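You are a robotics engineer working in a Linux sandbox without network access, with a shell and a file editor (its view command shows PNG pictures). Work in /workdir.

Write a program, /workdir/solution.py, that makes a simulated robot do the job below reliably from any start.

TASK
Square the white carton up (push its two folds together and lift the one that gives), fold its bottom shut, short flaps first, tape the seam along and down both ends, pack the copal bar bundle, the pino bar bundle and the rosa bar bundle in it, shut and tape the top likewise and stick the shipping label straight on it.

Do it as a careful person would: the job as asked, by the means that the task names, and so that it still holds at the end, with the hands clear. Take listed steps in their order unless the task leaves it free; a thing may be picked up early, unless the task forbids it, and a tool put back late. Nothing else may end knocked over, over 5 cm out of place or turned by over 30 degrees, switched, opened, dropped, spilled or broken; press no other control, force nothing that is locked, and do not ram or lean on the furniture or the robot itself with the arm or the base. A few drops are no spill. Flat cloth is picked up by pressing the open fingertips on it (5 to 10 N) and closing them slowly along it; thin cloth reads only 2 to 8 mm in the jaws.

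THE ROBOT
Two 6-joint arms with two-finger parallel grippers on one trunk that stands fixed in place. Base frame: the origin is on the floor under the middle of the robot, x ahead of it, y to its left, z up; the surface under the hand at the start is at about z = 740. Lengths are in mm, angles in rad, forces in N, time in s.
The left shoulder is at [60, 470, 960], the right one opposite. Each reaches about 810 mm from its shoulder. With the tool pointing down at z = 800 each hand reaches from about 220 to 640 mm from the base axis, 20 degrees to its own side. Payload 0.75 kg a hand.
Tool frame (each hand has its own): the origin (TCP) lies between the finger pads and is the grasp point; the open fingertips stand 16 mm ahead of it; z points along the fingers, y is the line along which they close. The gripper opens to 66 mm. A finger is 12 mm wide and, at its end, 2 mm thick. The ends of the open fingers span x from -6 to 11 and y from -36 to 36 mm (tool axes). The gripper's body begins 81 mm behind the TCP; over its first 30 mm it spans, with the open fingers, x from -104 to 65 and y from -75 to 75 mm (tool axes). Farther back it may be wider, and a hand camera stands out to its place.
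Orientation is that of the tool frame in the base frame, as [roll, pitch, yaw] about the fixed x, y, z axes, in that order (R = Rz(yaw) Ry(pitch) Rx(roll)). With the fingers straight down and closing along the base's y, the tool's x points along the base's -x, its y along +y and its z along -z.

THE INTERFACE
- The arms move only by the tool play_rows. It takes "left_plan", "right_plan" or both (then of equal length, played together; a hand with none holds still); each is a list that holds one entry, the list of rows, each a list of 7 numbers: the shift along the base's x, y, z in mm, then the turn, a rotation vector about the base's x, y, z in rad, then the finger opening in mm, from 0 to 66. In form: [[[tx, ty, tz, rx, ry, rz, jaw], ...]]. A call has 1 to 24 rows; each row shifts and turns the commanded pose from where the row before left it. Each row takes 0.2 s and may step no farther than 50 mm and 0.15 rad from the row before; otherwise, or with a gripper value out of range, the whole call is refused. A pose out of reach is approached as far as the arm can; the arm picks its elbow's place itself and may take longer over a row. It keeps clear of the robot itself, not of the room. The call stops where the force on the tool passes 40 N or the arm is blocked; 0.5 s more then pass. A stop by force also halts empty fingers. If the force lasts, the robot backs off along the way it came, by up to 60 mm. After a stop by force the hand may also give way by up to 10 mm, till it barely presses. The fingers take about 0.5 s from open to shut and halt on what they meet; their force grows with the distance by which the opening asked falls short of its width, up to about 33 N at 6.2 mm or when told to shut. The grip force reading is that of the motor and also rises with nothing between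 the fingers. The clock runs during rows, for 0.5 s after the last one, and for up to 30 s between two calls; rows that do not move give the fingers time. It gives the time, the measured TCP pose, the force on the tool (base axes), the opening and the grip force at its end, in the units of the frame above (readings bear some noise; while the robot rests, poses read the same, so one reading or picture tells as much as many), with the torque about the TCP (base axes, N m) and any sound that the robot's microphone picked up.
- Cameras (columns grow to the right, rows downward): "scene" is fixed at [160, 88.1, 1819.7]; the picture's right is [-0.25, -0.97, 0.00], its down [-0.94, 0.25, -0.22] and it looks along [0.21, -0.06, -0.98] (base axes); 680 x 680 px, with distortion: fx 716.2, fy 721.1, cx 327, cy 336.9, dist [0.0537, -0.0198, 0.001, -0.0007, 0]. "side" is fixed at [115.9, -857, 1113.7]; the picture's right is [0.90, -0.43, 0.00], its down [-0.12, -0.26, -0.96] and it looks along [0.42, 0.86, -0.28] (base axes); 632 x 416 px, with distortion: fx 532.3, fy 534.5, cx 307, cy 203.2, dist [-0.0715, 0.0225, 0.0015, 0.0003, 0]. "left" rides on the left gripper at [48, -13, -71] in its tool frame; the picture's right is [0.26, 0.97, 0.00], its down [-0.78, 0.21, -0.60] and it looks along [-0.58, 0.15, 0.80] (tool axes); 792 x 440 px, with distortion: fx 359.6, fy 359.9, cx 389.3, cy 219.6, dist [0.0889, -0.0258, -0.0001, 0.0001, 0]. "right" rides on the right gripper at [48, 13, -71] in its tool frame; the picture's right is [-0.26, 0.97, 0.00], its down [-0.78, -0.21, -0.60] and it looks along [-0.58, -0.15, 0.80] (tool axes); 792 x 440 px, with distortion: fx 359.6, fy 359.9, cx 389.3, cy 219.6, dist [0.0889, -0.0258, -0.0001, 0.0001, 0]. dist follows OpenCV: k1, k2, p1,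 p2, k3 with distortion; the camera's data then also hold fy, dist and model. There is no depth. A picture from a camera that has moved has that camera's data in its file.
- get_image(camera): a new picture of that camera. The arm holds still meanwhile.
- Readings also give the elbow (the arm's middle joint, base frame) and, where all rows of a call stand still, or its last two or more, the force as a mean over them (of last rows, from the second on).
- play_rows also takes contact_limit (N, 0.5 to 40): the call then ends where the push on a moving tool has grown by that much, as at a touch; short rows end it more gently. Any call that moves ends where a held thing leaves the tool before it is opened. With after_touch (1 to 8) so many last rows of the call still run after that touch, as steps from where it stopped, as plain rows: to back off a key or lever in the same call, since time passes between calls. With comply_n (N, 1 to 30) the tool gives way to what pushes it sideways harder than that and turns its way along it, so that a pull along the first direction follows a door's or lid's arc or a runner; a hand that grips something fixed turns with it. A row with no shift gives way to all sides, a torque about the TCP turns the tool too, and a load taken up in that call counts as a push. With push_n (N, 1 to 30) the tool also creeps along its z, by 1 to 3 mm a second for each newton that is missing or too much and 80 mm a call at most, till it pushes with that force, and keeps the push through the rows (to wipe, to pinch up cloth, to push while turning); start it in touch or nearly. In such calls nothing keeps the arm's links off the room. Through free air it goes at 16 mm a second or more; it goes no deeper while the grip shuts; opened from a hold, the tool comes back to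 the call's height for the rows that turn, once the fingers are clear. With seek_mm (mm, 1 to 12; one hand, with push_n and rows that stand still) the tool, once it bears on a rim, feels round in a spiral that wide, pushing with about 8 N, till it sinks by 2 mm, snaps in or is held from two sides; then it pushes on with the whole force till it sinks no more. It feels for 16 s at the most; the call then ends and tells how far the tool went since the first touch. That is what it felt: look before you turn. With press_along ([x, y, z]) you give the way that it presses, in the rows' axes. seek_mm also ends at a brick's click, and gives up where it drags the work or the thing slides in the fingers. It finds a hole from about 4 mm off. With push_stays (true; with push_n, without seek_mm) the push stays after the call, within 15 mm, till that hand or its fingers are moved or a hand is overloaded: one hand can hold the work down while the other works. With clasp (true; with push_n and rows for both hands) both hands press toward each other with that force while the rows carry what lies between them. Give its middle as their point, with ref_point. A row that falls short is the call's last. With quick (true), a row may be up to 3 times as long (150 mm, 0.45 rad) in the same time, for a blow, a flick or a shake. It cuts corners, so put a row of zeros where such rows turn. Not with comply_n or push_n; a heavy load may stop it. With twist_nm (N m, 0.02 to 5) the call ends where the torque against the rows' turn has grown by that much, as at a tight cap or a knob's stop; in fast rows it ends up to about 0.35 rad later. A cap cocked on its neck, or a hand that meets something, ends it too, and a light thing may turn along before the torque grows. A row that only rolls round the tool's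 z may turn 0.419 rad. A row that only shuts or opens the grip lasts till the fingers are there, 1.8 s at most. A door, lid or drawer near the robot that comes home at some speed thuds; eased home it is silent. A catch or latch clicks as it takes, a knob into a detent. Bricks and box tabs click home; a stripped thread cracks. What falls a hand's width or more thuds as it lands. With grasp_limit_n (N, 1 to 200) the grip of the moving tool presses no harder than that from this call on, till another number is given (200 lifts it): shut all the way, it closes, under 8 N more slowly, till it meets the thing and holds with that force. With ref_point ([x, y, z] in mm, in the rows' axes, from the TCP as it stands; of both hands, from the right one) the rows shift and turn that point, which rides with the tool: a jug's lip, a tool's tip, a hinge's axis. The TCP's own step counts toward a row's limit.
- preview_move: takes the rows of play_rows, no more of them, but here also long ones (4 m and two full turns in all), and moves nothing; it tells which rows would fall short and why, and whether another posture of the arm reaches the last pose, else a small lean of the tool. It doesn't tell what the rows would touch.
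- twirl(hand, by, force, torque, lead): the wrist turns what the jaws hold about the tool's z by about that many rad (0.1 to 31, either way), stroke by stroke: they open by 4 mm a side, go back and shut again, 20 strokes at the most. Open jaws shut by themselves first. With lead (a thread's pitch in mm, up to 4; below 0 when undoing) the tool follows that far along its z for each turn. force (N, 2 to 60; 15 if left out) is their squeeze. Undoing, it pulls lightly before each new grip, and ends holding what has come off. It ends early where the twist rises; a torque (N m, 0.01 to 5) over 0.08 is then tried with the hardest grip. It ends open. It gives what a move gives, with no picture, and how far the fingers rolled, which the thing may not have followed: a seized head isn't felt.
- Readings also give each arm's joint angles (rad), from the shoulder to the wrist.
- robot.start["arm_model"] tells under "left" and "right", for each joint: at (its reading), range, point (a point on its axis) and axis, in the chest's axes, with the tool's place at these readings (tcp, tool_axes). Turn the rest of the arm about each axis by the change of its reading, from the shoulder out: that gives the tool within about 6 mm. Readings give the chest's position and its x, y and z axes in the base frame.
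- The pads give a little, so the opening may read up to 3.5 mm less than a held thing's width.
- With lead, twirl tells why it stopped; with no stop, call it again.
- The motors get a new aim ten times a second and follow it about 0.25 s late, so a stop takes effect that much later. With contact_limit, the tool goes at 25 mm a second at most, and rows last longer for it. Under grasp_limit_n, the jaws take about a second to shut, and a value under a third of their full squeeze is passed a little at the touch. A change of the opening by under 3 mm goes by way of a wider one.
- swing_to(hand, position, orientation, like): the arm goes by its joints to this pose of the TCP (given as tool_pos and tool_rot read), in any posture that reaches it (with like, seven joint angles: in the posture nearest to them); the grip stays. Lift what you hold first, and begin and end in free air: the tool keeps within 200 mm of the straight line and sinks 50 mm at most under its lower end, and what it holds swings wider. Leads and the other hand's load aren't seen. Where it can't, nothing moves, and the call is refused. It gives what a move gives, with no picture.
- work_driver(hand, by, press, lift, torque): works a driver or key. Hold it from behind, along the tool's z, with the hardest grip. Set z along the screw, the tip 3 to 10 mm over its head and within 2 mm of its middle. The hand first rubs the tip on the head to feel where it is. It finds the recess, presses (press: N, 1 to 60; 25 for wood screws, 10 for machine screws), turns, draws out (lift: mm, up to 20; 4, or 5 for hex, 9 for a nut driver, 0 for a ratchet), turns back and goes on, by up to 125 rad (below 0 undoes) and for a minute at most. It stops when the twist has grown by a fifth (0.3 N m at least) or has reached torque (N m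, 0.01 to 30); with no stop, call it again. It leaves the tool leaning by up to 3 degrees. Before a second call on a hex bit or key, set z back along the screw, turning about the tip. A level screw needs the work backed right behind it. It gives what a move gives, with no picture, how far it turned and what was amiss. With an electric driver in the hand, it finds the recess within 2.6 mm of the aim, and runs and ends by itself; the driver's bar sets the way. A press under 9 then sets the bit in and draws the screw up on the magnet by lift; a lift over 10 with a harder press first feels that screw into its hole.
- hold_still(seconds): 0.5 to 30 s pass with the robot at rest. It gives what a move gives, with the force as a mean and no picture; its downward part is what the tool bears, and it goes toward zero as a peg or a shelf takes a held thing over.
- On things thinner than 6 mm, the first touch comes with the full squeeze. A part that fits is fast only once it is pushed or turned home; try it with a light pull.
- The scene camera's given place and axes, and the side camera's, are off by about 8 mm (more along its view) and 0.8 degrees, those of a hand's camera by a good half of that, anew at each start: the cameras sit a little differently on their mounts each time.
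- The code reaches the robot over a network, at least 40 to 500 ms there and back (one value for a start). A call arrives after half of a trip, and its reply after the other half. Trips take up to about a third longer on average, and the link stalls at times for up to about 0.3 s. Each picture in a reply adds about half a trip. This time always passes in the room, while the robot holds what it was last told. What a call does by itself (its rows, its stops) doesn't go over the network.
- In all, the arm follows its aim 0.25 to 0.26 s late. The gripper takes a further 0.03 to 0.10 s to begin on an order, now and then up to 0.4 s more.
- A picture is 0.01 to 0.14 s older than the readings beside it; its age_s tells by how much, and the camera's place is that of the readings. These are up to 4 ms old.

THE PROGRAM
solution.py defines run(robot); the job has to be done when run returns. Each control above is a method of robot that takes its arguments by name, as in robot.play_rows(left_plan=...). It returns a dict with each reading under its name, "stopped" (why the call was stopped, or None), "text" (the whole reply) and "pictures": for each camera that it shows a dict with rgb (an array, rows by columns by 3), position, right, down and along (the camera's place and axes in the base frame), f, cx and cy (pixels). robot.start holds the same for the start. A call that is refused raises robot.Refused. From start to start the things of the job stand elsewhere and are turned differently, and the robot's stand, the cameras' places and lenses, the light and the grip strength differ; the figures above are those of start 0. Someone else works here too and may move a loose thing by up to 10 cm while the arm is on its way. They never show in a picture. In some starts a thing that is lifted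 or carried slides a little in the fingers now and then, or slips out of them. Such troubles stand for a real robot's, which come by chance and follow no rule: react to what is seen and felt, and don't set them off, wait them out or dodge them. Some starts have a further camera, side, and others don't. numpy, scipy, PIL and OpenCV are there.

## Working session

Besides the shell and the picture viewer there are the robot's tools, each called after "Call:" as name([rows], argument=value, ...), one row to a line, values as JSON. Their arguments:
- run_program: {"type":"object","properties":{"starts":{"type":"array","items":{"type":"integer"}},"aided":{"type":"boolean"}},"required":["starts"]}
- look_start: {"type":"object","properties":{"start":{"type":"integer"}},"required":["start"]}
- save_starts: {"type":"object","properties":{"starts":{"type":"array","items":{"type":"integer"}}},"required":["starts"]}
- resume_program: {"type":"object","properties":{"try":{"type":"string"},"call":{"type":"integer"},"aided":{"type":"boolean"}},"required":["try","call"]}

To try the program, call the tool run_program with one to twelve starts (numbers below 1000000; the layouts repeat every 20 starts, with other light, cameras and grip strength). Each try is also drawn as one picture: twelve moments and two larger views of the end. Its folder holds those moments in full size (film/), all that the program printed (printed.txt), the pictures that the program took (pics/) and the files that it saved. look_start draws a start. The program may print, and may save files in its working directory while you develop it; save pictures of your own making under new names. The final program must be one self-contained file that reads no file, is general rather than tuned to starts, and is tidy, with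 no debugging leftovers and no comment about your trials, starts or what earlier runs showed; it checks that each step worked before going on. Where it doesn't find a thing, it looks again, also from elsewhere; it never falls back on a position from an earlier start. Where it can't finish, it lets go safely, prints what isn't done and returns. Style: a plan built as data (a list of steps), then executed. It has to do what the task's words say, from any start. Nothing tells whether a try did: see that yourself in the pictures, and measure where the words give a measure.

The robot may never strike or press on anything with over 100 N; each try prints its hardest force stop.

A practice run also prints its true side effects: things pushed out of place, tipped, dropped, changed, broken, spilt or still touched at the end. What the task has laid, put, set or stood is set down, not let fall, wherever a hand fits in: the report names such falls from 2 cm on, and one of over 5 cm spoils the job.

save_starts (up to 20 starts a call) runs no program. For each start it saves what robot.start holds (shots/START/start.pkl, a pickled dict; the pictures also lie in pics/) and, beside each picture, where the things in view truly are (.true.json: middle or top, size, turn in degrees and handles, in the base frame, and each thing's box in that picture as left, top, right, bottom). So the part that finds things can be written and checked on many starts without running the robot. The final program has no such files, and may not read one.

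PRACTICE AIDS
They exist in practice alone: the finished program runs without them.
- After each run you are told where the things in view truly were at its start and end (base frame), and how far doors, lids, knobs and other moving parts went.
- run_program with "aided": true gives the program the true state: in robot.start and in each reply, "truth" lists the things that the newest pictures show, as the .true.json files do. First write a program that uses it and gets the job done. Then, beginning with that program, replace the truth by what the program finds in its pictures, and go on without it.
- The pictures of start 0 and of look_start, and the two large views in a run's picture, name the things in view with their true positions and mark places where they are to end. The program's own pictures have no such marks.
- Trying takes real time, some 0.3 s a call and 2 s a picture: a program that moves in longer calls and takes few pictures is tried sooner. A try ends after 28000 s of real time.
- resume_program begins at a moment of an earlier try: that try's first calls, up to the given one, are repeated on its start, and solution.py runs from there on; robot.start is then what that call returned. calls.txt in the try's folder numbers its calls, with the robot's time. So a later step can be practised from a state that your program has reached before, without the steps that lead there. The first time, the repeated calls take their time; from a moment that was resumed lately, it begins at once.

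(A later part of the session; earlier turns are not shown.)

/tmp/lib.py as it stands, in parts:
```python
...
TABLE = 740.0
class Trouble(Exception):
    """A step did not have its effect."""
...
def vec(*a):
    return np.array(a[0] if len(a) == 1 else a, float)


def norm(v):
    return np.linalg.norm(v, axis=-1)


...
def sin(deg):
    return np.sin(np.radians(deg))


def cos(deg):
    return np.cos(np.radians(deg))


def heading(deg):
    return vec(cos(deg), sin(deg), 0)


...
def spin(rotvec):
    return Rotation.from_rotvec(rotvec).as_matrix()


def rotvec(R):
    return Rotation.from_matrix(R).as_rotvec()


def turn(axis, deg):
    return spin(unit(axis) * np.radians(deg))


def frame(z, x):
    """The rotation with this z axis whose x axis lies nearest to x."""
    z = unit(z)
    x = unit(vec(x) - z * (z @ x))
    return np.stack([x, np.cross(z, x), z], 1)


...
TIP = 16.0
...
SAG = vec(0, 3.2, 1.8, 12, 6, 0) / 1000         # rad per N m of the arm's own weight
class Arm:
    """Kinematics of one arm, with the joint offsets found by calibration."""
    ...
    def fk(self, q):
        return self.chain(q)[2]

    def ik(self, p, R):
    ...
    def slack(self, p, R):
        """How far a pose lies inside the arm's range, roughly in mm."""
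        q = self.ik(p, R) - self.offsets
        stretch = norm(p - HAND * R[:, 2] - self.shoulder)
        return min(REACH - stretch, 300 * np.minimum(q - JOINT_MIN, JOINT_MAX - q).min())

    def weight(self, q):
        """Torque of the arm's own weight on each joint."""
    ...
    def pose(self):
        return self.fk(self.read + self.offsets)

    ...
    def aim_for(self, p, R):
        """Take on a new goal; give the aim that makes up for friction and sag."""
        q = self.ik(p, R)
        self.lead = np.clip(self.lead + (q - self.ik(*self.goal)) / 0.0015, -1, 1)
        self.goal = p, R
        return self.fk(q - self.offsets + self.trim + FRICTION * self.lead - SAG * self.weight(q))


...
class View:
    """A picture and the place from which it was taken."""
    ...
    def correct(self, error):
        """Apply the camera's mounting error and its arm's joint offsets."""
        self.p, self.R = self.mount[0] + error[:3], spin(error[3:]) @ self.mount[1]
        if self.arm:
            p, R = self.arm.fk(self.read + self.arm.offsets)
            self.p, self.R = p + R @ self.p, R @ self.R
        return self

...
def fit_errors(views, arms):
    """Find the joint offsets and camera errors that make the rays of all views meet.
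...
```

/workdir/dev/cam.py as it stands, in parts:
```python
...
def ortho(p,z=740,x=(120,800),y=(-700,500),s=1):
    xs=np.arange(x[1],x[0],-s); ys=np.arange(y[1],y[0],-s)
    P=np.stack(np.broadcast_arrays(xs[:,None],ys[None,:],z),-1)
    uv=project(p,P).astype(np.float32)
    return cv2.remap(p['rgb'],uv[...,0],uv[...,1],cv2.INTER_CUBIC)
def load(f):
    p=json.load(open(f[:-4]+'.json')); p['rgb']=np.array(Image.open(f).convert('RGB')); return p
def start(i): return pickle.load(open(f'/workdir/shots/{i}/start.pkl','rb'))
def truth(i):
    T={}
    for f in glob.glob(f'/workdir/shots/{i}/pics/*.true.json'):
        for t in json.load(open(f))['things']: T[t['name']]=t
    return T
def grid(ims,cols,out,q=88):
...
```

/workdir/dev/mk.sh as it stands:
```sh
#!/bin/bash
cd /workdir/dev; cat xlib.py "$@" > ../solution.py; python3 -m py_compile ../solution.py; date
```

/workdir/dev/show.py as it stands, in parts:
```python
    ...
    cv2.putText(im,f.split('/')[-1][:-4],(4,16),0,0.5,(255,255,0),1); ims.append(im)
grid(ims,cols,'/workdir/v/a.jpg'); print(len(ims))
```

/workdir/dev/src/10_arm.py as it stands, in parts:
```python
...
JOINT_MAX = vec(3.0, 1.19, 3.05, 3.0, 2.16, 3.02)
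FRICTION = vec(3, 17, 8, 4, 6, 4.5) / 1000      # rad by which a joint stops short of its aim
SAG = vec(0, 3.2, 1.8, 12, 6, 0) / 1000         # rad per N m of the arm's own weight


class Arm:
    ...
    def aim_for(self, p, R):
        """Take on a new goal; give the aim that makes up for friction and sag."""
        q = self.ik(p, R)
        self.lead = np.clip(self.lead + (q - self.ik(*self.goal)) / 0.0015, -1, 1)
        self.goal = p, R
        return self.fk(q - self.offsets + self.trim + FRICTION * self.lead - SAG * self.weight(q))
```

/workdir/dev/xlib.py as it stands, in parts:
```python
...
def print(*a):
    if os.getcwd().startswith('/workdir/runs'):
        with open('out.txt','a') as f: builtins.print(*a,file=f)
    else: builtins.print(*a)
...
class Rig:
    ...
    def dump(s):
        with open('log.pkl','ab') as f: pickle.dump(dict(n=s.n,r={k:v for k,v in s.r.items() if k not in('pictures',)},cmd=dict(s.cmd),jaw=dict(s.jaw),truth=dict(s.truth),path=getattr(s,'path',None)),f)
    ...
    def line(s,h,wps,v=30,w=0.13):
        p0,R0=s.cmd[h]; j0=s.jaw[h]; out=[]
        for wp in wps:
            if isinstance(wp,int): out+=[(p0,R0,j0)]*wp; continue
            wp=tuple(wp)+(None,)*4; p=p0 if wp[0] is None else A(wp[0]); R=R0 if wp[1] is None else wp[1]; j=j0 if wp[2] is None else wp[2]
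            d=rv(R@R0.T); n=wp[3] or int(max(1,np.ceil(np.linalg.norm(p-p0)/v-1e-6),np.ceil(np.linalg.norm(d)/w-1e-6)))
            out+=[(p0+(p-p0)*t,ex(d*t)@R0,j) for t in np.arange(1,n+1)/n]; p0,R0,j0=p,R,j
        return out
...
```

```bash
cd /workdir/dev/src; cat > 30_rig.py <<'E'
# ---------------------------------------------------------------- the robot

class Way:
    """A waypoint of one hand; what is left out stays as it is."""

    def __init__(self, p=None, R=None, jaw=None, rows=1, tip=None, by=None):
        self.p, self.R, self.jaw, self.rows, self.tip, self.by = p, R, jaw, rows, tip, by

    def after(self, p, R, jaw):
        R = R if self.R is None else self.R
        if self.p is not None:
            p = self.p
        if self.tip is not None:
            p = self.tip - TIP * R[:, 2]
        if self.by is not None:
            p = p + self.by
        return p, R, jaw if self.jaw is None else self.jaw


class Rig:
    """The robot, moved and read in true coordinates."""

    def __init__(self, robot):
        self.robot = robot
        self.left, self.right = self.arms = Arm("left", 1), Arm("right", -1)
        self.fixed_cameras = [c for c in ("scene", "side") if c in robot.start["pictures"]]
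        self.camera_errors = {}
        self.take(robot.start)
        self.rest_here()

    def take(self, reply):
        for arm in self.arms:
            R = Rotation.from_euler("xyz", reply[arm.name + "_tool_rot"]).as_matrix()
            arm.read = arm.ik(vec(reply[arm.name + "_tool_pos"]), R)
            arm.width = reply[arm.name + "_gripper_width"]
            arm.force = vec(reply[arm.name + "_wrist_force"])

    def rest_here(self):
        for arm in self.arms:
            arm.aim, arm.goal = arm.fk(arm.read), arm.pose

    def call(self, control, **arguments):
        reply = getattr(self.robot, control)(**arguments)
        self.take(reply)
        return reply

    def look(self, camera):
        picture = self.robot.get_image(camera=camera)["pictures"][camera]
        view = View(camera, picture, getattr(self, camera, None))
        return view.correct(self.camera_errors.get(camera, np.zeros(6)))

    def swing(self, arm, p, R):
        """Go to a pose by an absolute command, which also makes the aim known."""
        arm.aim = arm.aim_for(p, R)
        self.call("swing_to", hand=arm.name, position=arm.aim[0].tolist(),
                  orientation=Rotation.from_matrix(arm.aim[1]).as_euler("xyz").tolist(),
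                  like=np.insert(arm.ik(*arm.aim), 2, 0).tolist())

    def play(self, paths, **options):
        """Follow {arm: [(p, R, jaw), ...]}, one entry a row."""
        for arm, path in paths.items():
            if min(arm.slack(p, R) for p, R, _ in path) < min(0, arm.slack(*arm.goal) - 1):
                raise Trouble(f"the {arm.name} hand cannot reach there")
        rows = []
        for stations in zip(*paths.values()):
            steps = []
            for arm, (p, R, jaw) in zip(paths, stations):
                old, arm.aim, arm.jaw = arm.aim, arm.aim_for(p, R), jaw
                steps.append(np.r_[arm.aim[0] - old[0], rotvec(arm.aim[1] @ old[1].T), jaw])
            steps = vec(steps)
            parts = int(max(norm(steps[:, :3]).max() / 49, norm(steps[:, 3:6]).max() / 0.148)) + 1
            steps[:, :6] /= parts
            rows += [steps] * parts
        for first in range(0, len(rows), 24):
            plans = {arm.name + "_plan": [vec(rows[first:first + 24])[:, k].tolist()]
                     for k, arm in enumerate(paths)}
            reply = self.call("play_rows", **plans, **options)
            if reply["stopped"] or any("out of reach" in key for key in reply):
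                self.rest_here()
                raise Trouble(f"a move was cut short ({reply['stopped'] or 'out of reach'})")

    def go(self, ways, speed=150, **options):
        """Move through {arm: [Way, ...]} in straight lines, the hands in step (speed in mm/s)."""
        paths = {arm: [(*arm.goal, arm.jaw)] for arm in ways}
        for leg in itertools.zip_longest(*ways.values(), fillvalue=Way()):
            ends = [(path[-1], way.after(*path[-1])) for path, way in zip(paths.values(), leg)]
            span = max(max(norm(b[0] - a[0]), 220 * norm(rotvec(b[1] @ a[1].T))) for a, b in ends)
            count = max(int(np.ceil(span / (0.2 * speed))), *(way.rows for way in leg))
            for path, (a, b) in zip(paths.values(), ends):
                path += [(a[0] + t * (b[0] - a[0]), spin(t * rotvec(b[1] @ a[1].T)) @ a[1], b[2])
                         for t in np.arange(1, count + 1) / count]
        self.play({arm: path[1:] for arm, path in paths.items()}, **options)

    def travel(self, ways):
        """Move to {arm: Way} through free air, turning the joints evenly."""
        ends = {arm: way.after(*arm.goal, arm.jaw) for arm, way in ways.items()}
        joints = {arm: (arm.ik(*arm.goal), arm.ik(*end[:2])) for arm, end in ends.items()}
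        count = int(max(norm((b - a) * [1.3, 1.3, 1, 0.8, 1, 0.8]) for a, b in joints.values()) / 0.13) + 2
        paths = {arm: [] for arm in ways}
        for arm, (a, b) in joints.items():
            for t in np.arange(1, count + 1) / count:
                p, R = arm.fk(a + t * (b - a))
                p[2] = max(p[2], arm.goal[0][2] + t * (ends[arm][0][2] - arm.goal[0][2]))
                paths[arm].append((p, R, ends[arm][2]))
        self.play(paths)

    def settle(self, *arms):
        """Trim away what the free hands still miss their goals by."""
        self.go({arm: [Way()] for arm in arms})
        for arm in arms:
            miss = arm.ik(*arm.goal) - arm.offsets - arm.read
            off = np.abs(miss) > 0.0015
            arm.trim += miss * off
            arm.lead = np.where(off, np.sign(miss), arm.lead)
        self.go({arm: [Way(rows=2)] for arm in arms})


E
cat > 50_start.py <<'E'
# ---------------------------------------------------------------- steps

DOWN = frame(-Z, -X)
WORK_MIDDLE = vec(560, -110, 780)
SURVEY = ((460, 160, 1080, 30), (260, 320, 1000, -10), (260, 140, 1100, -170),
          (340, 240, 1020, -100), (450, 300, 950, -120), (280, 480, 960, -40))


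def gaze(arm, p, target, roll):
    """The tool rotation at p that shows the target in the hand's camera, beside the fingers."""
    R = frame(target - p, -Z) @ turn(Z, roll * arm.side)
    return R @ frame(vec(-0.35, 0.09 * arm.side, 0.93), X).T


def parked(arm):
    return vec(320, 500 * arm.side, 1060), DOWN


def calibrate(job):
    """Look at the bench from several postures and find the errors of joints and cameras."""
    rig, views = job.rig, []
    for arm in rig.arms:
        rig.swing(arm, vec(380, 200 * arm.side - 40, 1060), DOWN)
    for x, y, z, roll in SURVEY:
        places = {arm: vec(x, y * arm.side - 40, z) for arm in rig.arms}
        rig.travel({arm: Way(p, gaze(arm, p, WORK_MIDDLE, roll), 66) for arm, p in places.items()})
        rig.call("hold_still", seconds=0.5)
        views += [rig.look(arm.name) for arm in rig.arms]
    rig.travel({arm: Way(*parked(arm)) for arm in rig.arms})
    views += [rig.look(camera) for camera in rig.fixed_cameras]
    goals = [arm.ik(*arm.goal) - arm.offsets for arm in rig.arms]
    rig.camera_errors, miss = fit_errors(views, rig.arms)
    for arm, q in zip(rig.arms, goals):
        arm.goal = arm.fk(q + arm.offsets)
    if miss > 0.002:
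        raise Trouble("the pictures do not agree")


E
cd ..; cat > harness.py <<'E'
# ================================================================ DEV HARNESS
import os, pickle, time, builtins, glob, traceback
np.set_printoptions(suppress=True,precision=1,linewidth=220)
T0=time.time()
def log(*a):
    if os.getcwd().startswith('/workdir/runs'):
        with open('out.txt','a') as f: builtins.print(*a,file=f)
    else: builtins.print(*a)
I=lambda v:np.round(v).astype(int)
class Spy:
    def __init__(s,robot): s.r=robot; s.start=robot.start; s.Refused=robot.Refused; s.n=0; s.truth={}; s.time=s.start.get('time',0); s.note(s.start)
    def note(s,r):
        s.time=r.get('time',s.time)
        for t in r.get('truth',[]): s.truth[t['name'].replace('white carton ','')]=dict(t,n=s.n)
    def __getattr__(s,k):
        def f(**a):
            r=getattr(s.r,k)(**a); s.n+=1; s.note(r); return r
        return f
class DevRig(Rig):
    verbose=False
    def call(s,control,**a):
        r=Rig.call(s,control,**a); s.reply=r
        ext={k:v for k,v in r.items() if not k.startswith(('left_','right_','chest','text','time','truth','pictures','stopped in','stops so')) and v and 'joints allow' not in k}
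        if ext or s.verbose: s.say(control[:5],ext or '')
        with open('log.pkl','ab') as f: pickle.dump(dict(n=s.robot.n,time=r['time'],control=control,args=a,truth=dict(s.robot.truth),arms={x.name:dict(vars(x),trim=x.trim.copy(),torque=r[x.name+'_ft_torque']) for x in s.arms}),f)
        return r
    def look(s,c):
        v=Rig.look(s,c)
        with open('views.pkl','ab') as f: pickle.dump(dict(n=s.robot.n,name=c,p=v.p,R=v.R,K=v.K,dist=v.dist,truth=dict(s.robot.truth),arms={x.name:dict(vars(x)) for x in s.arms}),f)
        return v
    def say(s,tag,*x,arms=None):
        log(f"#{s.robot.n} {s.robot.time:.0f}s {tag}",*[f"| {a.name[0]} {I(a.tip)} e{I(a.pose[0]-a.goal[0])} r{I(np.degrees(rotvec(a.pose[1]@a.goal[1].T)))} F{I(a.force)} w{a.width:.0f}" for a in arms or s.arms],*x)
    def thing(s,n):
        t=s.robot.truth.get(n)
        if t: log('   ',n,{k:t[k] for k in ('centre','yaw','tilt','foot_top_z','handles') if k in t},'' if t['n']==s.robot.n else 'OLD')
    def carton(s):
        T=s.robot.truth; n=s.robot.n
        if 'white carton' not in T: return
        c=T['white carton']; f=lambda e:[int(T[k+' '+e+' flap']['now']) if T.get(k+' '+e+' flap',{}).get('n')==n else None for k in('left','right','front','back')]
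        log('    carton',I(c['centre']),c['yaw'],c['tilt'],'' if c['n']==n else 'OLD','wall',[T[k]['now'] for k in('left wall','right wall','back wall') if T.get(k,{}).get('n')==n],'botLRFB',f('bottom'),'top',f('top'))
def freeze(o):
    if isinstance(o,Arm): return ('ARM',o.name)
    if isinstance(o,View): return None
    if type(o).__name__ in globals() and hasattr(o,'__dict__') and not isinstance(o,np.ndarray): return ('OBJ',type(o).__name__,{k:freeze(v) for k,v in vars(o).items() if k!='rig'})
    if type(o) is dict: return {k:freeze(v) for k,v in o.items()}
    if type(o) is list: return [freeze(v) for v in o]
    return o
def thaw(o,rig):
    if type(o) is tuple and len(o)>1 and isinstance(o[0],str):
        if o[0]=='ARM': return getattr(rig,o[1])
        if o[0]=='OBJ':
            c=globals()[o[1]]; x=c.__new__(c); x.__dict__.update(thaw(o[2],rig)); return x
    if type(o) is dict: return {k:thaw(v,rig) for k,v in o.items()}
    if type(o) is list: return [thaw(v,rig) for v in o]
    return o
def mark(job,name):
    rig=job.rig; sp=rig.robot
    pickle.dump(dict(n=sp.n,truth=sp.truth,arms=[vars(a) for a in rig.arms],rig=dict(fixed_cameras=rig.fixed_cameras,camera_errors=rig.camera_errors),job=freeze(job)),open(f'mark_{name}.pkl','wb'))
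    log(f'== {name} call {sp.n} t={sp.time:.0f} real={time.time()-T0:.0f}')
def dev_job(robot):
    sp=Spy(robot)
    if not RESUME: return Job(DevRig(sp))
    m=pickle.load(open(RESUME,'rb')); rig=DevRig.__new__(DevRig); rig.robot=sp; rig.left,rig.right=rig.arms=Arm('left',1),Arm('right',-1)
    for a,d in zip(rig.arms,m['arms']): a.__dict__.update(d)
    rig.__dict__.update(m['rig']); sp.n=m['n']; sp.truth=m['truth']; job=Job(rig); job.__dict__.update(thaw(m['job'],rig).__dict__); return job
if 'Job' not in globals():
    class Job:
        def __init__(s,rig): s.rig=rig
def run(robot):
    job=dev_job(robot)
    try: experiment(job,job.rig,job.rig.left,job.rig.right)
    except Exception: log(traceback.format_exc(limit=-3)); job.rig.say('FAIL'); job.rig.carton()
def readlog(run,name='log.pkl'):
    out=[]
    with open(glob.glob(f'/workdir/runs/{run}*/{name}')[0] if '_' not in run else f'/workdir/runs/{run}/{name}','rb') as f:
        while True:
            try: out.append(pickle.load(f))
            except EOFError: return out
E
cat > mk.py <<'E'
#!/usr/bin/env python3
# mk.py exp.py [RUN mark]  -> builds solution.py (and dev/lib.py)
import sys,glob,pickle,py_compile,os,time
os.chdir('/workdir/dev'); a=sys.argv[1:]; R=None
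src=''.join(open(f).read() for f in sorted(glob.glob('src/*.py')))
if len(a)>1:
    R=glob.glob(f'/workdir/runs/{a[1]}{"" if "_" in a[1] else "*"}/mark_{a[2]}.pkl')[0]; print('resume',R.split('/')[3],'call',pickle.load(open(R,'rb'))['n'])
lib=src+f'RESUME={R!r}\n'+open('harness.py').read()+open('aid.py').read()
open('lib.py','w').write(lib)
if a: open('../solution.py','w').write(lib+open(a[0]).read()); py_compile.compile('../solution.py',doraise=True)
print(time.strftime('%d %H:%M'))
E
chmod +x mk.py; touch aid.py
cat > dry.py <<'E'
# dry.py [START]: kinematic dry run of solution.py
import sys,os; sys.path.insert(0,'/workdir'); sys.path.insert(0,'/workdir/dev')
import solution as S, cam, numpy as np
os.makedirs('/tmp/dry',exist_ok=True); os.chdir('/tmp/dry'); os.system('rm -f *.pkl')
class Fake:
    class Refused(Exception): pass
    def __init__(s,a=0):
        s.start=cam.start(int(a)); s.start['truth']=list(cam.truth(int(a)).values()); s.r={k:v for k,v in s.start.items() if k not in('truth','arm_model')}; s.r['stopped']=None
    def out(s,t):
        for a in JOB.rig.arms:
            p,R=a.fk(a.ik(*a.goal)-a.offsets); s.r[a.name+'_tool_pos']=p; s.r[a.name+'_tool_rot']=S.Rotation.from_matrix(R).as_euler('xyz'); s.r[a.name+'_gripper_width']=a.jaw
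        s.r['time']+=t; return dict(s.r)
    def play_rows(s,**k): return s.out(len((k.get('left_plan') or k['right_plan'])[0])*.2+.8)
    def swing_to(s,**k): return s.out(3)
    def hold_still(s,seconds): return s.out(seconds+.3)
    def get_image(s,camera): return {'pictures':{camera:s.start['pictures'].get(camera,s.start['pictures']['scene'])}}
S.fit_errors=lambda v,a:({},0); S.DevRig.carton=S.DevRig.thing=lambda *a:None
if '-v' not in sys.argv: S.DevRig.say=lambda *a,**k:None
import traceback
def play(s,paths,**k):
    for arm,path in paths.items():
        sl=[arm.slack(p,R) for p,R,_ in path]; i=np.argmin(sl)
        if sl[i]<5: print('SLACK',round(sl[i]),arm.name,path[i][0],np.round(arm.ik(*path[i][:2]),2).tolist(),[f.line[:90] for f in traceback.extract_stack() if f.name not in('go','travel','play','settle')][-1])
    old=S.Arm.slack; S.Arm.slack=lambda *a:1; S.Rig.play(s,paths,**k); S.Arm.slack=old
S.DevRig.play=play
JOB=S.dev_job(Fake(*[a for a in sys.argv[1:] if a!='-v'])); S.experiment(JOB,JOB.rig,JOB.rig.left,JOB.rig.right); print('time',round(JOB.rig.robot.time))
E
mkdir -p old; mv e[0-9]*.py t[1-8].py xlib.py ba*.py mk.sh old/
cat > e20.py <<'E'
def experiment(job,g,L,R):
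    calibrate(job); log([a.offsets*1000 for a in g.arms],{k:v*[1,1,1,1e3,1e3,1e3] for k,v in g.camera_errors.items()}); mark(job,'cal')
    c=g.robot.truth['white carton']; u=heading(c['yaw']); v=np.cross(Z,u); o=vec(*c['centre'][:2],TABLE)
    g.verbose=True
    for tilt,spots in ((40,(-40,170)),(15,(-80,150))):
        P={a:o+u*s+Z*10 for a,s in zip(g.arms,spots)}; Q={a:frame(-Z*cos(tilt)+a.side*u*sin(tilt),-v) for a in g.arms}
        g.travel({a:Way(tip=P[a]+Z*150,R=Q[a],jaw=0) for a in g.arms})
        g.go({a:[Way(tip=P[a]+Z*25)] for a in g.arms}); g.settle(L,R)
        for d in ((20,0,0),(0,-15,0),(0,0,8),(-20,0,0),(0,15,-8),(0,0,-20),(0,0,-10),(0,0,-10),(0,0,-10),(0,0,15),(0,0,25)):
            g.go({a:[Way(by=vec(d)),Way()] for a in g.arms},speed=60)
E
./mk.py e20.py; python3 dry.py 2; python3 dry.py 4; python3 - <<'E'
import cam,numpy as np
for i in range(20):
    T=cam.truth(i); s=cam.start(i); f=lambda n:(*map(int,T[n]['centre'][:2]),int(T[n]['yaw'])) if n in T else None
    print(i,'S' if 'side' in s['pictures'] else '-',f('white carton'),'gun',f('red tape gun'),'lab',f('shipping label'),*[f(n+' bar bundle') for n in('copal','pino','rosa')])
E
```

```text
22 23:20
[array([0., 0., 0., 0., 0., 0.]), array([0., 0., 0., 0., 0., 0.])] {}
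== cal call 32 t=53 real=0
time 98
[array([0., 0., 0., 0., 0., 0.]), array([0., 0., 0., 0., 0., 0.])] {}
== cal call 32 t=53 real=0
time 98
0 S (482, -105, -108) gun None lab (501, 130, -88) (363, 85, -87) (363, 147, -90) (348, 311, 173)
1 S (391, -101, -114) gun None lab (544, 186, -104) (405, 73, -89) (351, 158, -96) (362, 300, 138)
2 S (399, -104, -87) gun None lab (472, 112, -87) (290, 90, -89) (289, 142, -90) (345, 267, 101)
3 S (261, -123, -86) gun None lab (474, 120, -52) (278, 36, -90) (299, 100, -88) (351, 265, -164)
4 S (377, -93, -88) gun None lab (471, 183, -72) (352, 61, -81) (299, 151, -110) (296, 290, 119)
5 S (458, -217, -88) gun None lab (627, 58, -96) (446, -15, -82) (480, 94, -90) (429, 204, -79)
6 S (298, -111, -95) gun None lab (487, 179, -78) (306, 66, -93) (328, 143, -83) (290, 225, -90)
7 S (430, -221, -87) gun None lab (536, 111, -81) (352, -63, -96) (351, 29, -112) (345, 203, 83)
8 S (410, -164, -118) gun None lab (614, 134, -105) (386, 20, -86) (423, 98, -93) (419, 229, 135)
9 S (371, -207, -60) gun None lab (537, 45, -89) (370, -26, -81) (296, 41, -91) (332, 183, 60)
10 S (293, -84, -73) gun None lab (500, 154, -77) (321, 84, -96) (318, 175, -91) (381, 284, -94)
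11 S (455, -188, -84) gun None lab (514, 32, -95) (458, 188, 104) (346, -4, -91) (353, 75, -87)
12 S (446, -233, -80) gun None lab (516, -31, -79) (343, -68, -93) (360, 3, -99) (330, 161, 55)
13 S (449, -223, -85) gun None lab (510, 10, -88) (340, -18, -81) (363, 47, -90) (366, 208, -165)
14 S (423, -187, -127) gun None lab (532, 54, -94) (304, -9, -86) (387, 62, -93) (384, 184, 39)
15 S (321, -147, -102) gun None lab (531, 178, -116) (371, 21, -90) (362, 102, -85) (344, 240, 149)
16 S (384, -191, -100) gun None lab (544, 97, -106) (384, -14, -85) (347, 69, -98) (360, 159, -73)
17 S (350, -34, -86) gun None lab (549, 239, -108) (479, 112, -94) (376, 180, -95) (376, 319, -74)
18 S (342, -158, -108) gun None lab (513, 184, -94) (462, 18, -92) (336, 107, -76) (352, 254, 155)
19 S (356, -160, -124) gun None lab (489, 104, -75) (288, 9, -80) (332, 84, -93) (302, 227, 26)
```

Call:
run_program(starts=[4,11], aided=true)

```text
start 4: the program ran to its end; ended at 82 s after 44 calls; force stops 1, the hardest at 42 N; side effects: order carton back is still touched; order carton left is still touched; picture: runs/020_start4/film.png
truly, at the start (base frame, mm): white carton middle [377.0, -93.0, 742.0], turned -88.0 degrees; copal bar bundle middle [352.0, 61.0, 753.0], turned -81.0 degrees; white carton inside top [335.0, -95.0, 808.0], turned -88.0 degrees; pino bar bundle middle [299.0, 151.0, 753.0], turned -110.0 degrees; rosa bar bundle middle [296.0, 290.0, 753.0], turned 119.0 degrees; shipping label middle [471.0, 183.0, 815.0], turned -72.0 degrees; label feeder middle [507.0, 195.0, 777.0], turned -72.0 degrees; white carton left bottom flap middle [298.0, -56.0, 748.0], turned to 0.0 degrees (shut 90.0, open 0.0); white carton front bottom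 flap middle [296.0, -96.0, 742.0], turned to 0.0 degrees (shut 90.0, open 0.0); white carton left wall middle [376.0, -53.0, 748.0], turned to 2.0 degrees (shut 90.0, open 0.0); white carton left top flap middle [453.0, -50.0, 748.0], turned to 0.0 degrees (shut 90.0, open 0.0); white carton back bottom flap middle [302.0, -226.0, 750.0], turned to 0.0 degrees (shut 90.0, open 0.0); white carton front top flap middle [459.0, -90.0, 742.0], turned to 0.0 degrees (shut 90.0, open 0.0); white carton back wall middle [383.0, -223.0, 750.0], turned to 178.0 degrees (shut 90.0, open 0.0); white carton right bottom flap middle [307.0, -266.0, 744.0], turned to -0.0 degrees (shut 90.0, open 0.0); white carton right wall middle [384.0, -263.0, 744.0], turned to 2.0 degrees (shut 90.0, open 0.0)
truly, at the end (base frame, mm): copal bar bundle middle [352.0, 61.0, 753.0], turned -81.0 degrees; white carton inside top [336.0, -96.0, 810.0], turned -87.0 degrees; pino bar bundle middle [299.0, 151.0, 753.0], turned -110.0 degrees; rosa bar bundle middle [296.0, 290.0, 753.0], turned 119.0 degrees; shipping label middle [471.0, 183.0, 815.0], turned -72.0 degrees; white carton left wall middle [376.0, -52.0, 751.0], turned to 2.0 degrees (shut 90.0, open 0.0); white carton right wall middle [388.0, -262.0, 743.0], turned to 2.0 degrees (shut 90.0, open 0.0); white carton back wall middle [386.0, -222.0, 750.0], turned to 178.0 degrees (shut 90.0, open 0.0); white carton right bottom flap middle [311.0, -266.0, 743.0], turned to 0.1 degrees (shut 90.0, open 0.0); white carton left bottom flap middle [298.0, -57.0, 750.0], turned to 0.0 degrees (shut 90.0, open 0.0); white carton left top flap middle [453.0, -47.0, 751.0], turned to 0.0 degrees (shut 90.0, open 0.0); white carton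 back bottom flap middle [304.0, -227.0, 750.0], turned to 0.0 degrees (shut 90.0, open 0.0); white carton right top flap middle [465.0, -257.0, 743.0], turned to 0.1 degrees (shut 90.0, open 0.0); white carton front bottom flap middle [297.0, -97.0, 744.0], turned to 0.1 degrees (shut 90.0, open 0.0); white carton front top flap middle [459.0, -87.0, 744.0], turned to 0.0 degrees (shut 90.0, open 0.0); white carton back top flap middle [467.0, -217.0, 750.0], turned to 0.0 degrees (shut 90.0, open 0.0)
truly, parts that move: white carton left bottom flap turns from 90 (shut) to 0 (open) degrees: 0 at the start, 0 to 0 on the way, 0 at the end; white carton front bottom flap turns from 90 (shut) to 0 (open) degrees: 0 at the start, 0 to 0.1 on the way, 0.1 at the end; white carton left wall turns from 90 (shut) to 0 (open) degrees: 2 at the start, 2 to 2 on the way, 2 at the end; white carton left top flap turns from 90 (shut) to 0 (open) degrees: 0 at the start, 0 to 0 on the way, 0 at the end; white carton back bottom flap turns from 90 (shut) to 0 (open) degrees: 0 at the start, 0 to 0 on the way, 0 at the end; white carton front top flap turns from 90 (shut) to 0 (open) degrees: 0 at the start, 0 to 0 on the way, 0 at the end; white carton back wall turns from 90 (shut) to 0 (open) degrees: 178 at the start, 178 to 178 on the way, 178 at the end; white carton right bottom flap turns from 90 (shut) to 0 (open) degrees: -0 at the start, -0 to 0.1 on the way, 0.1 at the end

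start 11: the program ran to its end; ended at 53 s after 32 calls; force stops 0; side effects: none; picture: runs/020_start11/film.png
truly, at the start (base frame, mm): white carton middle [455.0, -188.0, 742.0], turned -84.0 degrees; copal bar bundle middle [458.0, 188.0, 753.0], turned 104.0 degrees; white carton inside top [413.0, -192.0, 808.0], turned -84.0 degrees; pino bar bundle middle [346.0, -4.0, 753.0], turned -91.0 degrees; rosa bar bundle middle [353.0, 75.0, 753.0], turned -87.0 degrees; shipping label middle [514.0, 32.0, 815.0], turned -95.0 degrees; label feeder middle [552.0, 28.0, 777.0], turned -95.0 degrees; white carton front bottom flap middle [374.0, -196.0, 742.0], turned to 0.0 degrees (shut 90.0, open 0.0); white carton back bottom flap middle [388.0, -326.0, 750.0], turned to 0.0 degrees (shut 90.0, open 0.0); white carton left bottom flap middle [373.0, -156.0, 748.0], turned to 0.0 degrees (shut 90.0, open 0.0); white carton back wall middle [469.0, -317.0, 750.0], turned to 178.0 degrees (shut 90.0, open 0.0); white carton left wall middle [450.0, -148.0, 748.0], turned to 2.0 degrees (shut 90.0, open 0.0); white carton right bottom flap middle [396.0, -365.0, 744.0], turned to -0.0 degrees (shut 90.0, open 0.0); white carton left top flap middle [527.0, -140.0, 748.0], turned to 0.0 degrees (shut 90.0, open 0.0); white carton front top flap middle [536.0, -179.0, 742.0], turned to 0.0 degrees (shut 90.0, open 0.0); white carton back top flap middle [549.0, -308.0, 750.0], turned to 0.0 degrees (shut 90.0, open 0.0)
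truly, at the end (base frame, mm): white carton middle [455.0, -188.0, 742.0], turned -84.0 degrees; copal bar bundle middle [458.0, 188.0, 753.0], turned 104.0 degrees; white carton inside top [413.0, -192.0, 808.0], turned -84.0 degrees; pino bar bundle middle [346.0, -4.0, 753.0], turned -91.0 degrees; rosa bar bundle middle [353.0, 75.0, 753.0], turned -87.0 degrees; shipping label middle [514.0, 32.0, 815.0], turned -95.0 degrees; red tape gun middle [421.0, -509.0, 769.0], turned 6.0 degrees; clear sliding lid middle [365.0, 618.0, 749.0], turned -90.0 degrees; white carton right bottom flap middle [396.0, -365.0, 744.0], turned to -0.0 degrees (shut 90.0, open 0.0); white carton back bottom flap middle [388.0, -326.0, 750.0], turned to 0.0 degrees (shut 90.0, open 0.0); white carton right wall middle [473.0, -357.0, 744.0], turned to 2.0 degrees (shut 90.0, open 0.0); canela bar bundle middle [535.0, 613.0, 757.0], turned 0.0 degrees; white carton back wall middle [469.0, -317.0, 750.0], turned to 178.0 degrees (shut 90.0, open 0.0); white carton right top flap middle [550.0, -349.0, 744.0], turned to -0.0 degrees (shut 90.0, open 0.0); white carton back top flap middle [549.0, -308.0, 750.0], turned to 0.0 degrees (shut 90.0, open 0.0); white carton front bottom flap middle [374.0, -196.0, 742.0], turned to 0.0 degrees (shut 90.0, open 0.0)
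truly, parts that move: white carton front bottom flap turns from 90 (shut) to 0 (open) degrees: 0 at the start, 0 to 0 on the way, 0 at the end; white carton back bottom flap turns from 90 (shut) to 0 (open) degrees: 0 at the start, 0 to 0 on the way, 0 at the end; white carton left bottom flap turns from 90 (shut) to 0 (open) degrees: 0 at the start, 0 to 0 on the way, 0 at the end; white carton back wall turns from 90 (shut) to 0 (open) degrees: 178 at the start, 178 to 178 on the way, 178 at the end; white carton left wall turns from 90 (shut) to 0 (open) degrees: 2 at the start, 2 to 2 on the way, 2 at the end; white carton right bottom flap turns from 90 (shut) to 0 (open) degrees: -0 at the start, -0 to -0 on the way, -0 at the end; white carton left top flap turns from 90 (shut) to 0 (open) degrees: 0 at the start, 0 to 0 on the way, 0 at the end; white carton front top flap turns from 90 (shut) to 0 (open) degrees: 0 at the start, 0 to 0 on the way, 0 at the end
```

```bash
cd /workdir; cat runs/020_start4/out.txt | cut -c1-330 | tail -n 42; grep -A1 array runs/020_start11/out.txt
```

```text
[array([-24.1,  -4.3,  -5.4,  76.1, -22.2,  35.2]), array([ -4. ,   1.7,  -1.1,  -2.5, -36.6, -27. ])] {'left': array([-1.1, -0.1,  0.1,  7.6, -3.1, -0.6]), 'right': array([ 2. , -4. , -0.8,  2.5, -2.6,  0.3]), 'scene': array([ 6.6, -5.3,  6.9, -3.7, -8. , -2.6]), 'side': array([  6.8,  -8. ,   6.6,  -2.1,  -5. , -12.5])}
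== cal call 32 t=56 real=99
#33 68s play_ | l [376 -53 902] e[0 0 2] r[0 0 0] F[-3  4  1] w0 | r [ 384 -263  900] e[1 0 0] r[0 0 0] F[1 0 1] w0 
#34 69s play_ | l [377 -54 777] e[1 0 2] r[ 0 -1  0] F[-1  3  1] w0 | r [ 383 -261  777] e[0 2 2] r[0 0 0] F[0 0 2] w0 
#35 70s play_ | l [376 -54 776] e[ 1 -1  1] r[ 0 -1  0] F[-3  2  2] w0 | r [ 384 -261  776] e[1 2 1] r[0 0 0] F[-1  0  1] w0 
#36 72s play_ | l [374 -53 774] e[-2  0 -1] r[0 0 0] F[-2  2  1] w0 | r [ 382 -265  773] e[-1 -2 -2] r[0 0 0] F[1 0 2] w0 
#37 73s play_ | l [396 -53 776] e[0 0 1] r[0 0 0] F[-4  3  1] w0 | r [ 402 -265  775] e[-1 -2 -1] r[0 1 0] F[-3  0  1] w0 
#38 74s play_ | l [395 -68 776] e[-1  0  1] r[0 0 0] F[-2  4  1] w0 | r [ 401 -280  774] e[-2 -2 -1] r[0 0 0] F[ 3  1 -3] w0 
#39 76s play_ | l [392 -65 773] e[-3  3 -9] r[1 1 0] F[ 0  0 -2] w0 | r [ 401 -280  782] e[-1 -2 -1] r[0 1 0] F[ 2  1 -2] w0 
#40 77s play_ | l [374 -67 776] e[-1  1 -7] r[1 0 0] F[ 4 -4 -3] w0 | r [ 383 -279  782] e[ 0 -1 -1] r[0 0 0] F[ 4  0 -2] w0 
#41 78s play_ | l [375 -51 768] e[ 0  2 -7] r[1 0 0] F[ 2 -4 -3] w0 | r [ 383 -264  774] e[ 0 -1 -1] r[0 0 0] F[-2 -1  1] w0 
#42 80s play_ | l [378 -53 756] e[2 0 1] r[0 0 0] F[-2  2  1] w0 | r [ 382 -264  754] e[-1 -1 -1] r[0 0 0] F[-2 -1  2] w0 
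#43 81s play_ | l [380 -55 754] e[ 4 -2  9] r[-1  0  0] F[-4  7  9] w0 | r [ 384 -264  750] e[ 1 -1  5] r[0 0 0] F[-10  -8  21] w0 
#44 82s play_ | l [381 -58 752] e[ 5 -4 17] r[-1  0  0] F[ 0 -2  3] w0 | r [ 386 -263  751] e[ 3  0 16] r[ 1 -1  0] F[-1 -1  7] w0 {'stopped': 'stopped in row 2 (right hand): the force on the tool passed its limit at 42 N (the readings are from after the stop); the commanded pose is now the measured one'}
Traceback (most recent call last):
  File "solution.py", line 521, in experiment
    g.go({a:[Way(by=vec(d)),Way()] for a in g.arms},speed=60)
    ~~~~^^^^^^^^^^^^^^^^^^^^^^^^^^^^^^^^^^^^^^^^^^^^^^^^^^^^^
  File "solution.py", line 369, in go
    self.play({arm: path[1:] for arm, path in paths.items()}, **options)
    ~~~~~~~~~^^^^^^^^^^^^^^^^^^^^^^^^^^^^^^^^^^^^^^^^^^^^^^^^^^^^^^^^^^^
  File "solution.py", line 357, in play
    raise Trouble(f"a move was cut short ({reply['stopped'] or 'out of reach'})")
<run_path>.Trouble: a move was cut short (stopped in row 2 (right hand): the force on the tool passed its limit at 42 N (the readings are from after the stop); the commanded pose is now the measured one)

#44 82s FAIL | l [381 -58 752] e[0 0 0] r[0 0 0] F[ 0 -2  3] w0 | r [ 386 -263  751] e[0 0 0] r[0 0 0] F[-1 -1  7] w0
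    carton [378 -92 744] -87.0 1  wall [2.0, 2.0, 178.0] botLRFB [0, 0, 0, 0] top [0, 0, 0, None]
[array([-43.6,  -1.5, -12.6, 106.8,  25.4,   7.9]), array([ 17.3,   4.3,  -3.1, -68.3, -19.1,   2.1])] {'left': array([-2.8,  1.3, 13.9, 13.8, -6.5, -0.3]), 'right': array([ 2.5, -3.1, -0.7, 11.6,  0.6,  0.7]), 'scene': array([ -1.3,  -7.4,  10.1,   5.6, -18.3,   1.1]), 'side': array([  3.6,  -7.5,  -1.4, -11.6,  -1.9,   1.1])}
== cal call 32 t=52 real=87
```

```bash
cd /workdir/dev; tail -n 4 ../runs/020_start11/out.txt | cut -c1-200; cat > res.py <<'E'
from lib import *
import sys
for run in sys.argv[1:]:
  for e in readlog(run):
    o=f"{e['n']:3d} {e['control'][:4]}"
    for n,d in e['arms'].items():
        a=Arm(n,d['side']); a.__dict__.update(d); q=a.read; c=a.ik(*a.aim)
        o+=f" | {I((q-c-SAG*a.weight(q))*1000)} lead{I(a.lead)} G{a.weight(q)[1:3]}"
    print(o)
E
python3 res.py 020_start4
```

```text
<run_path>.Trouble: the left hand cannot reach there

#32 52s FAIL | l [ 321  489 1050] e[1 1 0] r[0 0 0] F[ 0  0 -2] w66 | r [ 325 -510 1045] e[1 1 1] r[0 0 0] F[ 0  0 -1] w66
    carton [ 455 -188  742] -84.0 0  wall [2.0, 178.0] botLRFB [None, 0, 0, 0] top [None, 0, None, 0]
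  1 swin | [ -5 -19   8   0  -3  -9] lead[ 1  1 -1  1  1  1] G[6.6 3.7] | [  0 -23  -6  -2  -4   0] lead[0 0 0 0 0 0] G[7.2 3.6]
  2 swin | [ -3 -16   1   0   0  -8] lead[ 1  1 -1  1  1  1] G[6.6 3.7] | [  6  20 -11  -4   7   7] lead[-1 -1  1  0 -1 -1] G[5.6 3.7]
  3 play | [  5 -21  10  -6   3   9] lead[-1  1 -1  1 -1 -1] G[7.2 3.9] | [  2 -13  -1  -3   2  10] lead[ 1  1 -1 -1  1 -1] G[7.2 3.6]
  4 hold | [  4 -21  10  -5   1   9] lead[-1  1 -1  1 -1 -1] G[7.2 3.9] | [  2 -12  -5  -1   4   6] lead[ 1  1 -1 -1  1 -1] G[7.2 3.6]
  7 play | [  5  18 -11  -6   2  -1] lead[-1 -1  1  1 -1  1] G[1.2 3.9] | [ 10  20 -14  -8   1   6] lead[-1 -1  1  1 -1 -1] G[0.4 3.9]
  8 hold | [ 6 15 -6 -3 -3  0] lead[-1 -1  1  1 -1  1] G[1.1 3.9] | [10 15 -9 -9 -6 10] lead[-1 -1  1  1 -1 -1] G[0.4 3.9]
 11 play | [-468 -244    7 1083  185  215] lead[ 1  1  1 -1 -1  1] G[2.3 3.9] | [-668 -261    3  894  105  274] lead[ 1  1  1 -1 -1 -1] G[1.7 3.8]
 12 play | [ -4 -14  -2   0  -1   2] lead[ 1  1  1 -1 -1  1] G[3.6 3.8] | [ -4 -10  -9   2   3   7] lead[ 1  1  1 -1 -1 -1] G[3.  3.6]
 13 hold | [ -2 -11  -3  -1   0   1] lead[ 1  1  1 -1 -1  1] G[3.6 3.8] | [-2 -9 -7 -2  3  9] lead[ 1  1  1 -1 -1 -1] G[3.  3.6]
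 16 play | [  544  -151  -451 -1573   398  -756] lead[-1  1  1  1 -1 -1] G[3.1 3.9] | [  664   -23  -488 -1317   621  -972] lead[-1  1  1  1 -1  1] G[2.4 3.8]
 17 play | [  43  -40  -44 -173    6   14] lead[-1  1  1  1 -1 -1] G[3.4 3.5] | [  54  -21  -48 -143   41  -28] lead[-1  1  1  1 -1  1] G[2.3 3.7]
 18 play | [ -2  -8 -11 -11   3   2] lead[-1  1  1  1 -1 -1] G[3.5 3.4] | [  4  -4 -12  -2   5  -3] lead[-1  1  1  1 -1  1] G[2.3 3.6]
 19 hold | [ -3  -7 -10  -8   3   2] lead[-1  1  1  1 -1 -1] G[3.5 3.4] | [ 1 -3 -9  7  5 -7] lead[-1  1  1  1 -1  1] G[2.3 3.6]
 22 play | [  2 -13   3   1  -1   3] lead[-1  1 -1 -1  1 -1] G[6.3 2.5] | [  5 -19  12   1  -8   1] lead[-1  1 -1  1  1 -1] G[5.7 2.6]
 23 hold | [  2 -12   1   2   0   3] lead[-1  1 -1 -1  1 -1] G[6.3 2.5] | [  4 -17   8  -2  -5   3] lead[-1  1 -1  1  1 -1] G[5.7 2.6]
 26 play | [ 5 21 -8  6 -7  0] lead[-1 -1  1 -1  1 -1] G[3.  2.3] | [ 7 14 -8  7 -5 13] lead[-1 -1  1 -1  1 -1] G[3.5 2.4]
 27 hold | [ 3 19 -6  3 -7 -2] lead[-1 -1  1 -1  1 -1] G[3.  2.3] | [ 5 12 -5  6 -5 11] lead[-1 -1  1 -1  1 -1] G[3.5 2.4]
 30 play | [-5 16  9  5 -2 -6] lead[ 1 -1 -1 -1 -1  1] G[2.9 3.7] | [-4 14  7  8  7 -6] lead[ 1 -1 -1 -1 -1  1] G[2.9 3.7]
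 33 play | [ -2 -23  12  -8   0   2] lead[ 1  1 -1  1 -1  1] G[8.1 3.7] | [ -3 -15 -11  -7   6   8] lead[ 1  1  1  1 -1 -1] G[5. 3.]
 34 play | [ -2 -20   1 -12   4   5] lead[ 1  1  0  1 -1 -1] G[8.4 3.2] | [  3 -20   0  -7   6   9] lead[ 1  1  0  1 -1 -1] G[5.7 1.9]
 35 play | [ -2 -19   4  -6   0   1] lead[ 1  1  0  1 -1 -1] G[8.4 3.2] | [  2 -16  -2  -7   8   8] lead[ 1  1  0  1 -1 -1] G[5.7 1.9]
 36 play | [ -3 -17   3   2  -6 -11] lead[1 1 0 1 1 1] G[8.4 3.2] | [  3 -15  -4   4   0  -3] lead[-1  1  1  1 -1 -1] G[5.7 1.9]
 37 play | [  0 -18   3   6  -3  -8] lead[-1  1 -1 -1  1  1] G[8.6 3.3] | [  1 -15   4   0   1   2] lead[-1  1 -1 -1  1  1] G[6. 2.]
 38 play | [ -4 -20   9   9  -7 -11] lead[ 1  1 -1 -1  1  1] G[8.8 3.4] | [ 2 19 -9 -5  0  6] lead[-1 -1  1 -1  1 -1] G[5.9 2. ]
 39 play | [ -3  29  -3 -10   0   9] lead[ 1 -1  0 -1  1  1] G[8.8 3.4] | [ 2 20 -8  5 -2 -3] lead[-1 -1  1 -1  1  1] G[5.9 2.1]
 40 play | [ -3  26 -10  -9   1   8] lead[ 1 -1  1  1 -1 -1] G[8.6 3.3] | [ -1  20 -10   0   4   4] lead[ 1 -1  1  1 -1 -1] G[5.6 1.9]
 41 play | [  2  27 -12 -13   2   8] lead[-1 -1  1  1 -1 -1] G[8.4 3.2] | [ -1 -14   4  -3   4   4] lead[ 1  1 -1  1 -1 -1] G[5.7 1.9]
 42 play | [ -1 -19   4  -6   3   0] lead[-1  1 -1  1 -1 -1] G[8.5 3.1] | [  1 -16   6  -7   4  13] lead[ 1  1 -1  1 -1 -1] G[5.8 1.7]
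 43 play | [ -2 -32   3  -8   5   5] lead[-1  1 -1  1 -1 -1] G[8.5 3.1] | [ -1 -32   6 -15  11  19] lead[ 1  1 -1  1 -1 -1] G[5.8 1.7]
 44 play | [ -2 -43  -1  -9  11  13] lead[-1  1 -1  1 -1 -1] G[8.6 3.1] | [ -6 -60   9 -25  28  22] lead[ 1  1 -1  1 -1 -1] G[5.9 1.7]
```

```bash
cd /workdir/dev; python3 - <<'E'
import re
s=open('src/10_arm.py').read()
s=s.replace("""FRICTION = vec(3, 17, 8, 4, 6, 4.5) / 1000      # rad by which a joint stops short of its aim
SAG = vec(0, 3.2, 1.8, 12, 6, 0) / 1000         # rad per N m of the arm's own weight
""","""FRICTION = vec(3, 5, 5, 6, 4.5, 7) / 1000             # rad by which a joint stops short
LOAD_FRICTION = vec(0, 2.3, 1.2, 0, 0, 0) / 1000      # and more, per N m that it carries
SAG = vec(0, 3.9, 1.7, 12, 6, 0) / 1000               # rad per N m of the arm's own weight
""")
s=s.replace("""        return self.fk(q - self.offsets + self.trim + FRICTION * self.lead - SAG * self.weight(q))
""","""        load = self.weight(q)
        friction = FRICTION + LOAD_FRICTION * np.abs(load)
        return self.fk(q - self.offsets + self.trim + friction * self.lead - SAG * load)
""")
open('src/10_arm.py','w').write(s)
from cam import *
ims=[]
for i in range(20):
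    p=start(i)['pictures']['scene']; im=ortho(p,740,x=(60,760),y=(-620,380),s=2.5).copy()
    for x in range(100,760,100): cv2.line(im,(0,int((760-x)/2.5)),(8,int((760-x)/2.5)),(255,255,0))
    for x in range(100,760,100):
        for y in range(-600,380,100): cv2.circle(im,(int((380-y)/2.5),int((760-x)/2.5)),1,(255,0,0) if y==0 or x==400 else (0,255,255),-1)
    cv2.putText(im,str(i),(10,20),0,0.7,(255,255,0),2); ims.append(im)
grid(ims,5,'/workdir/v/a.jpg')
E
```

```text
(no output)
```

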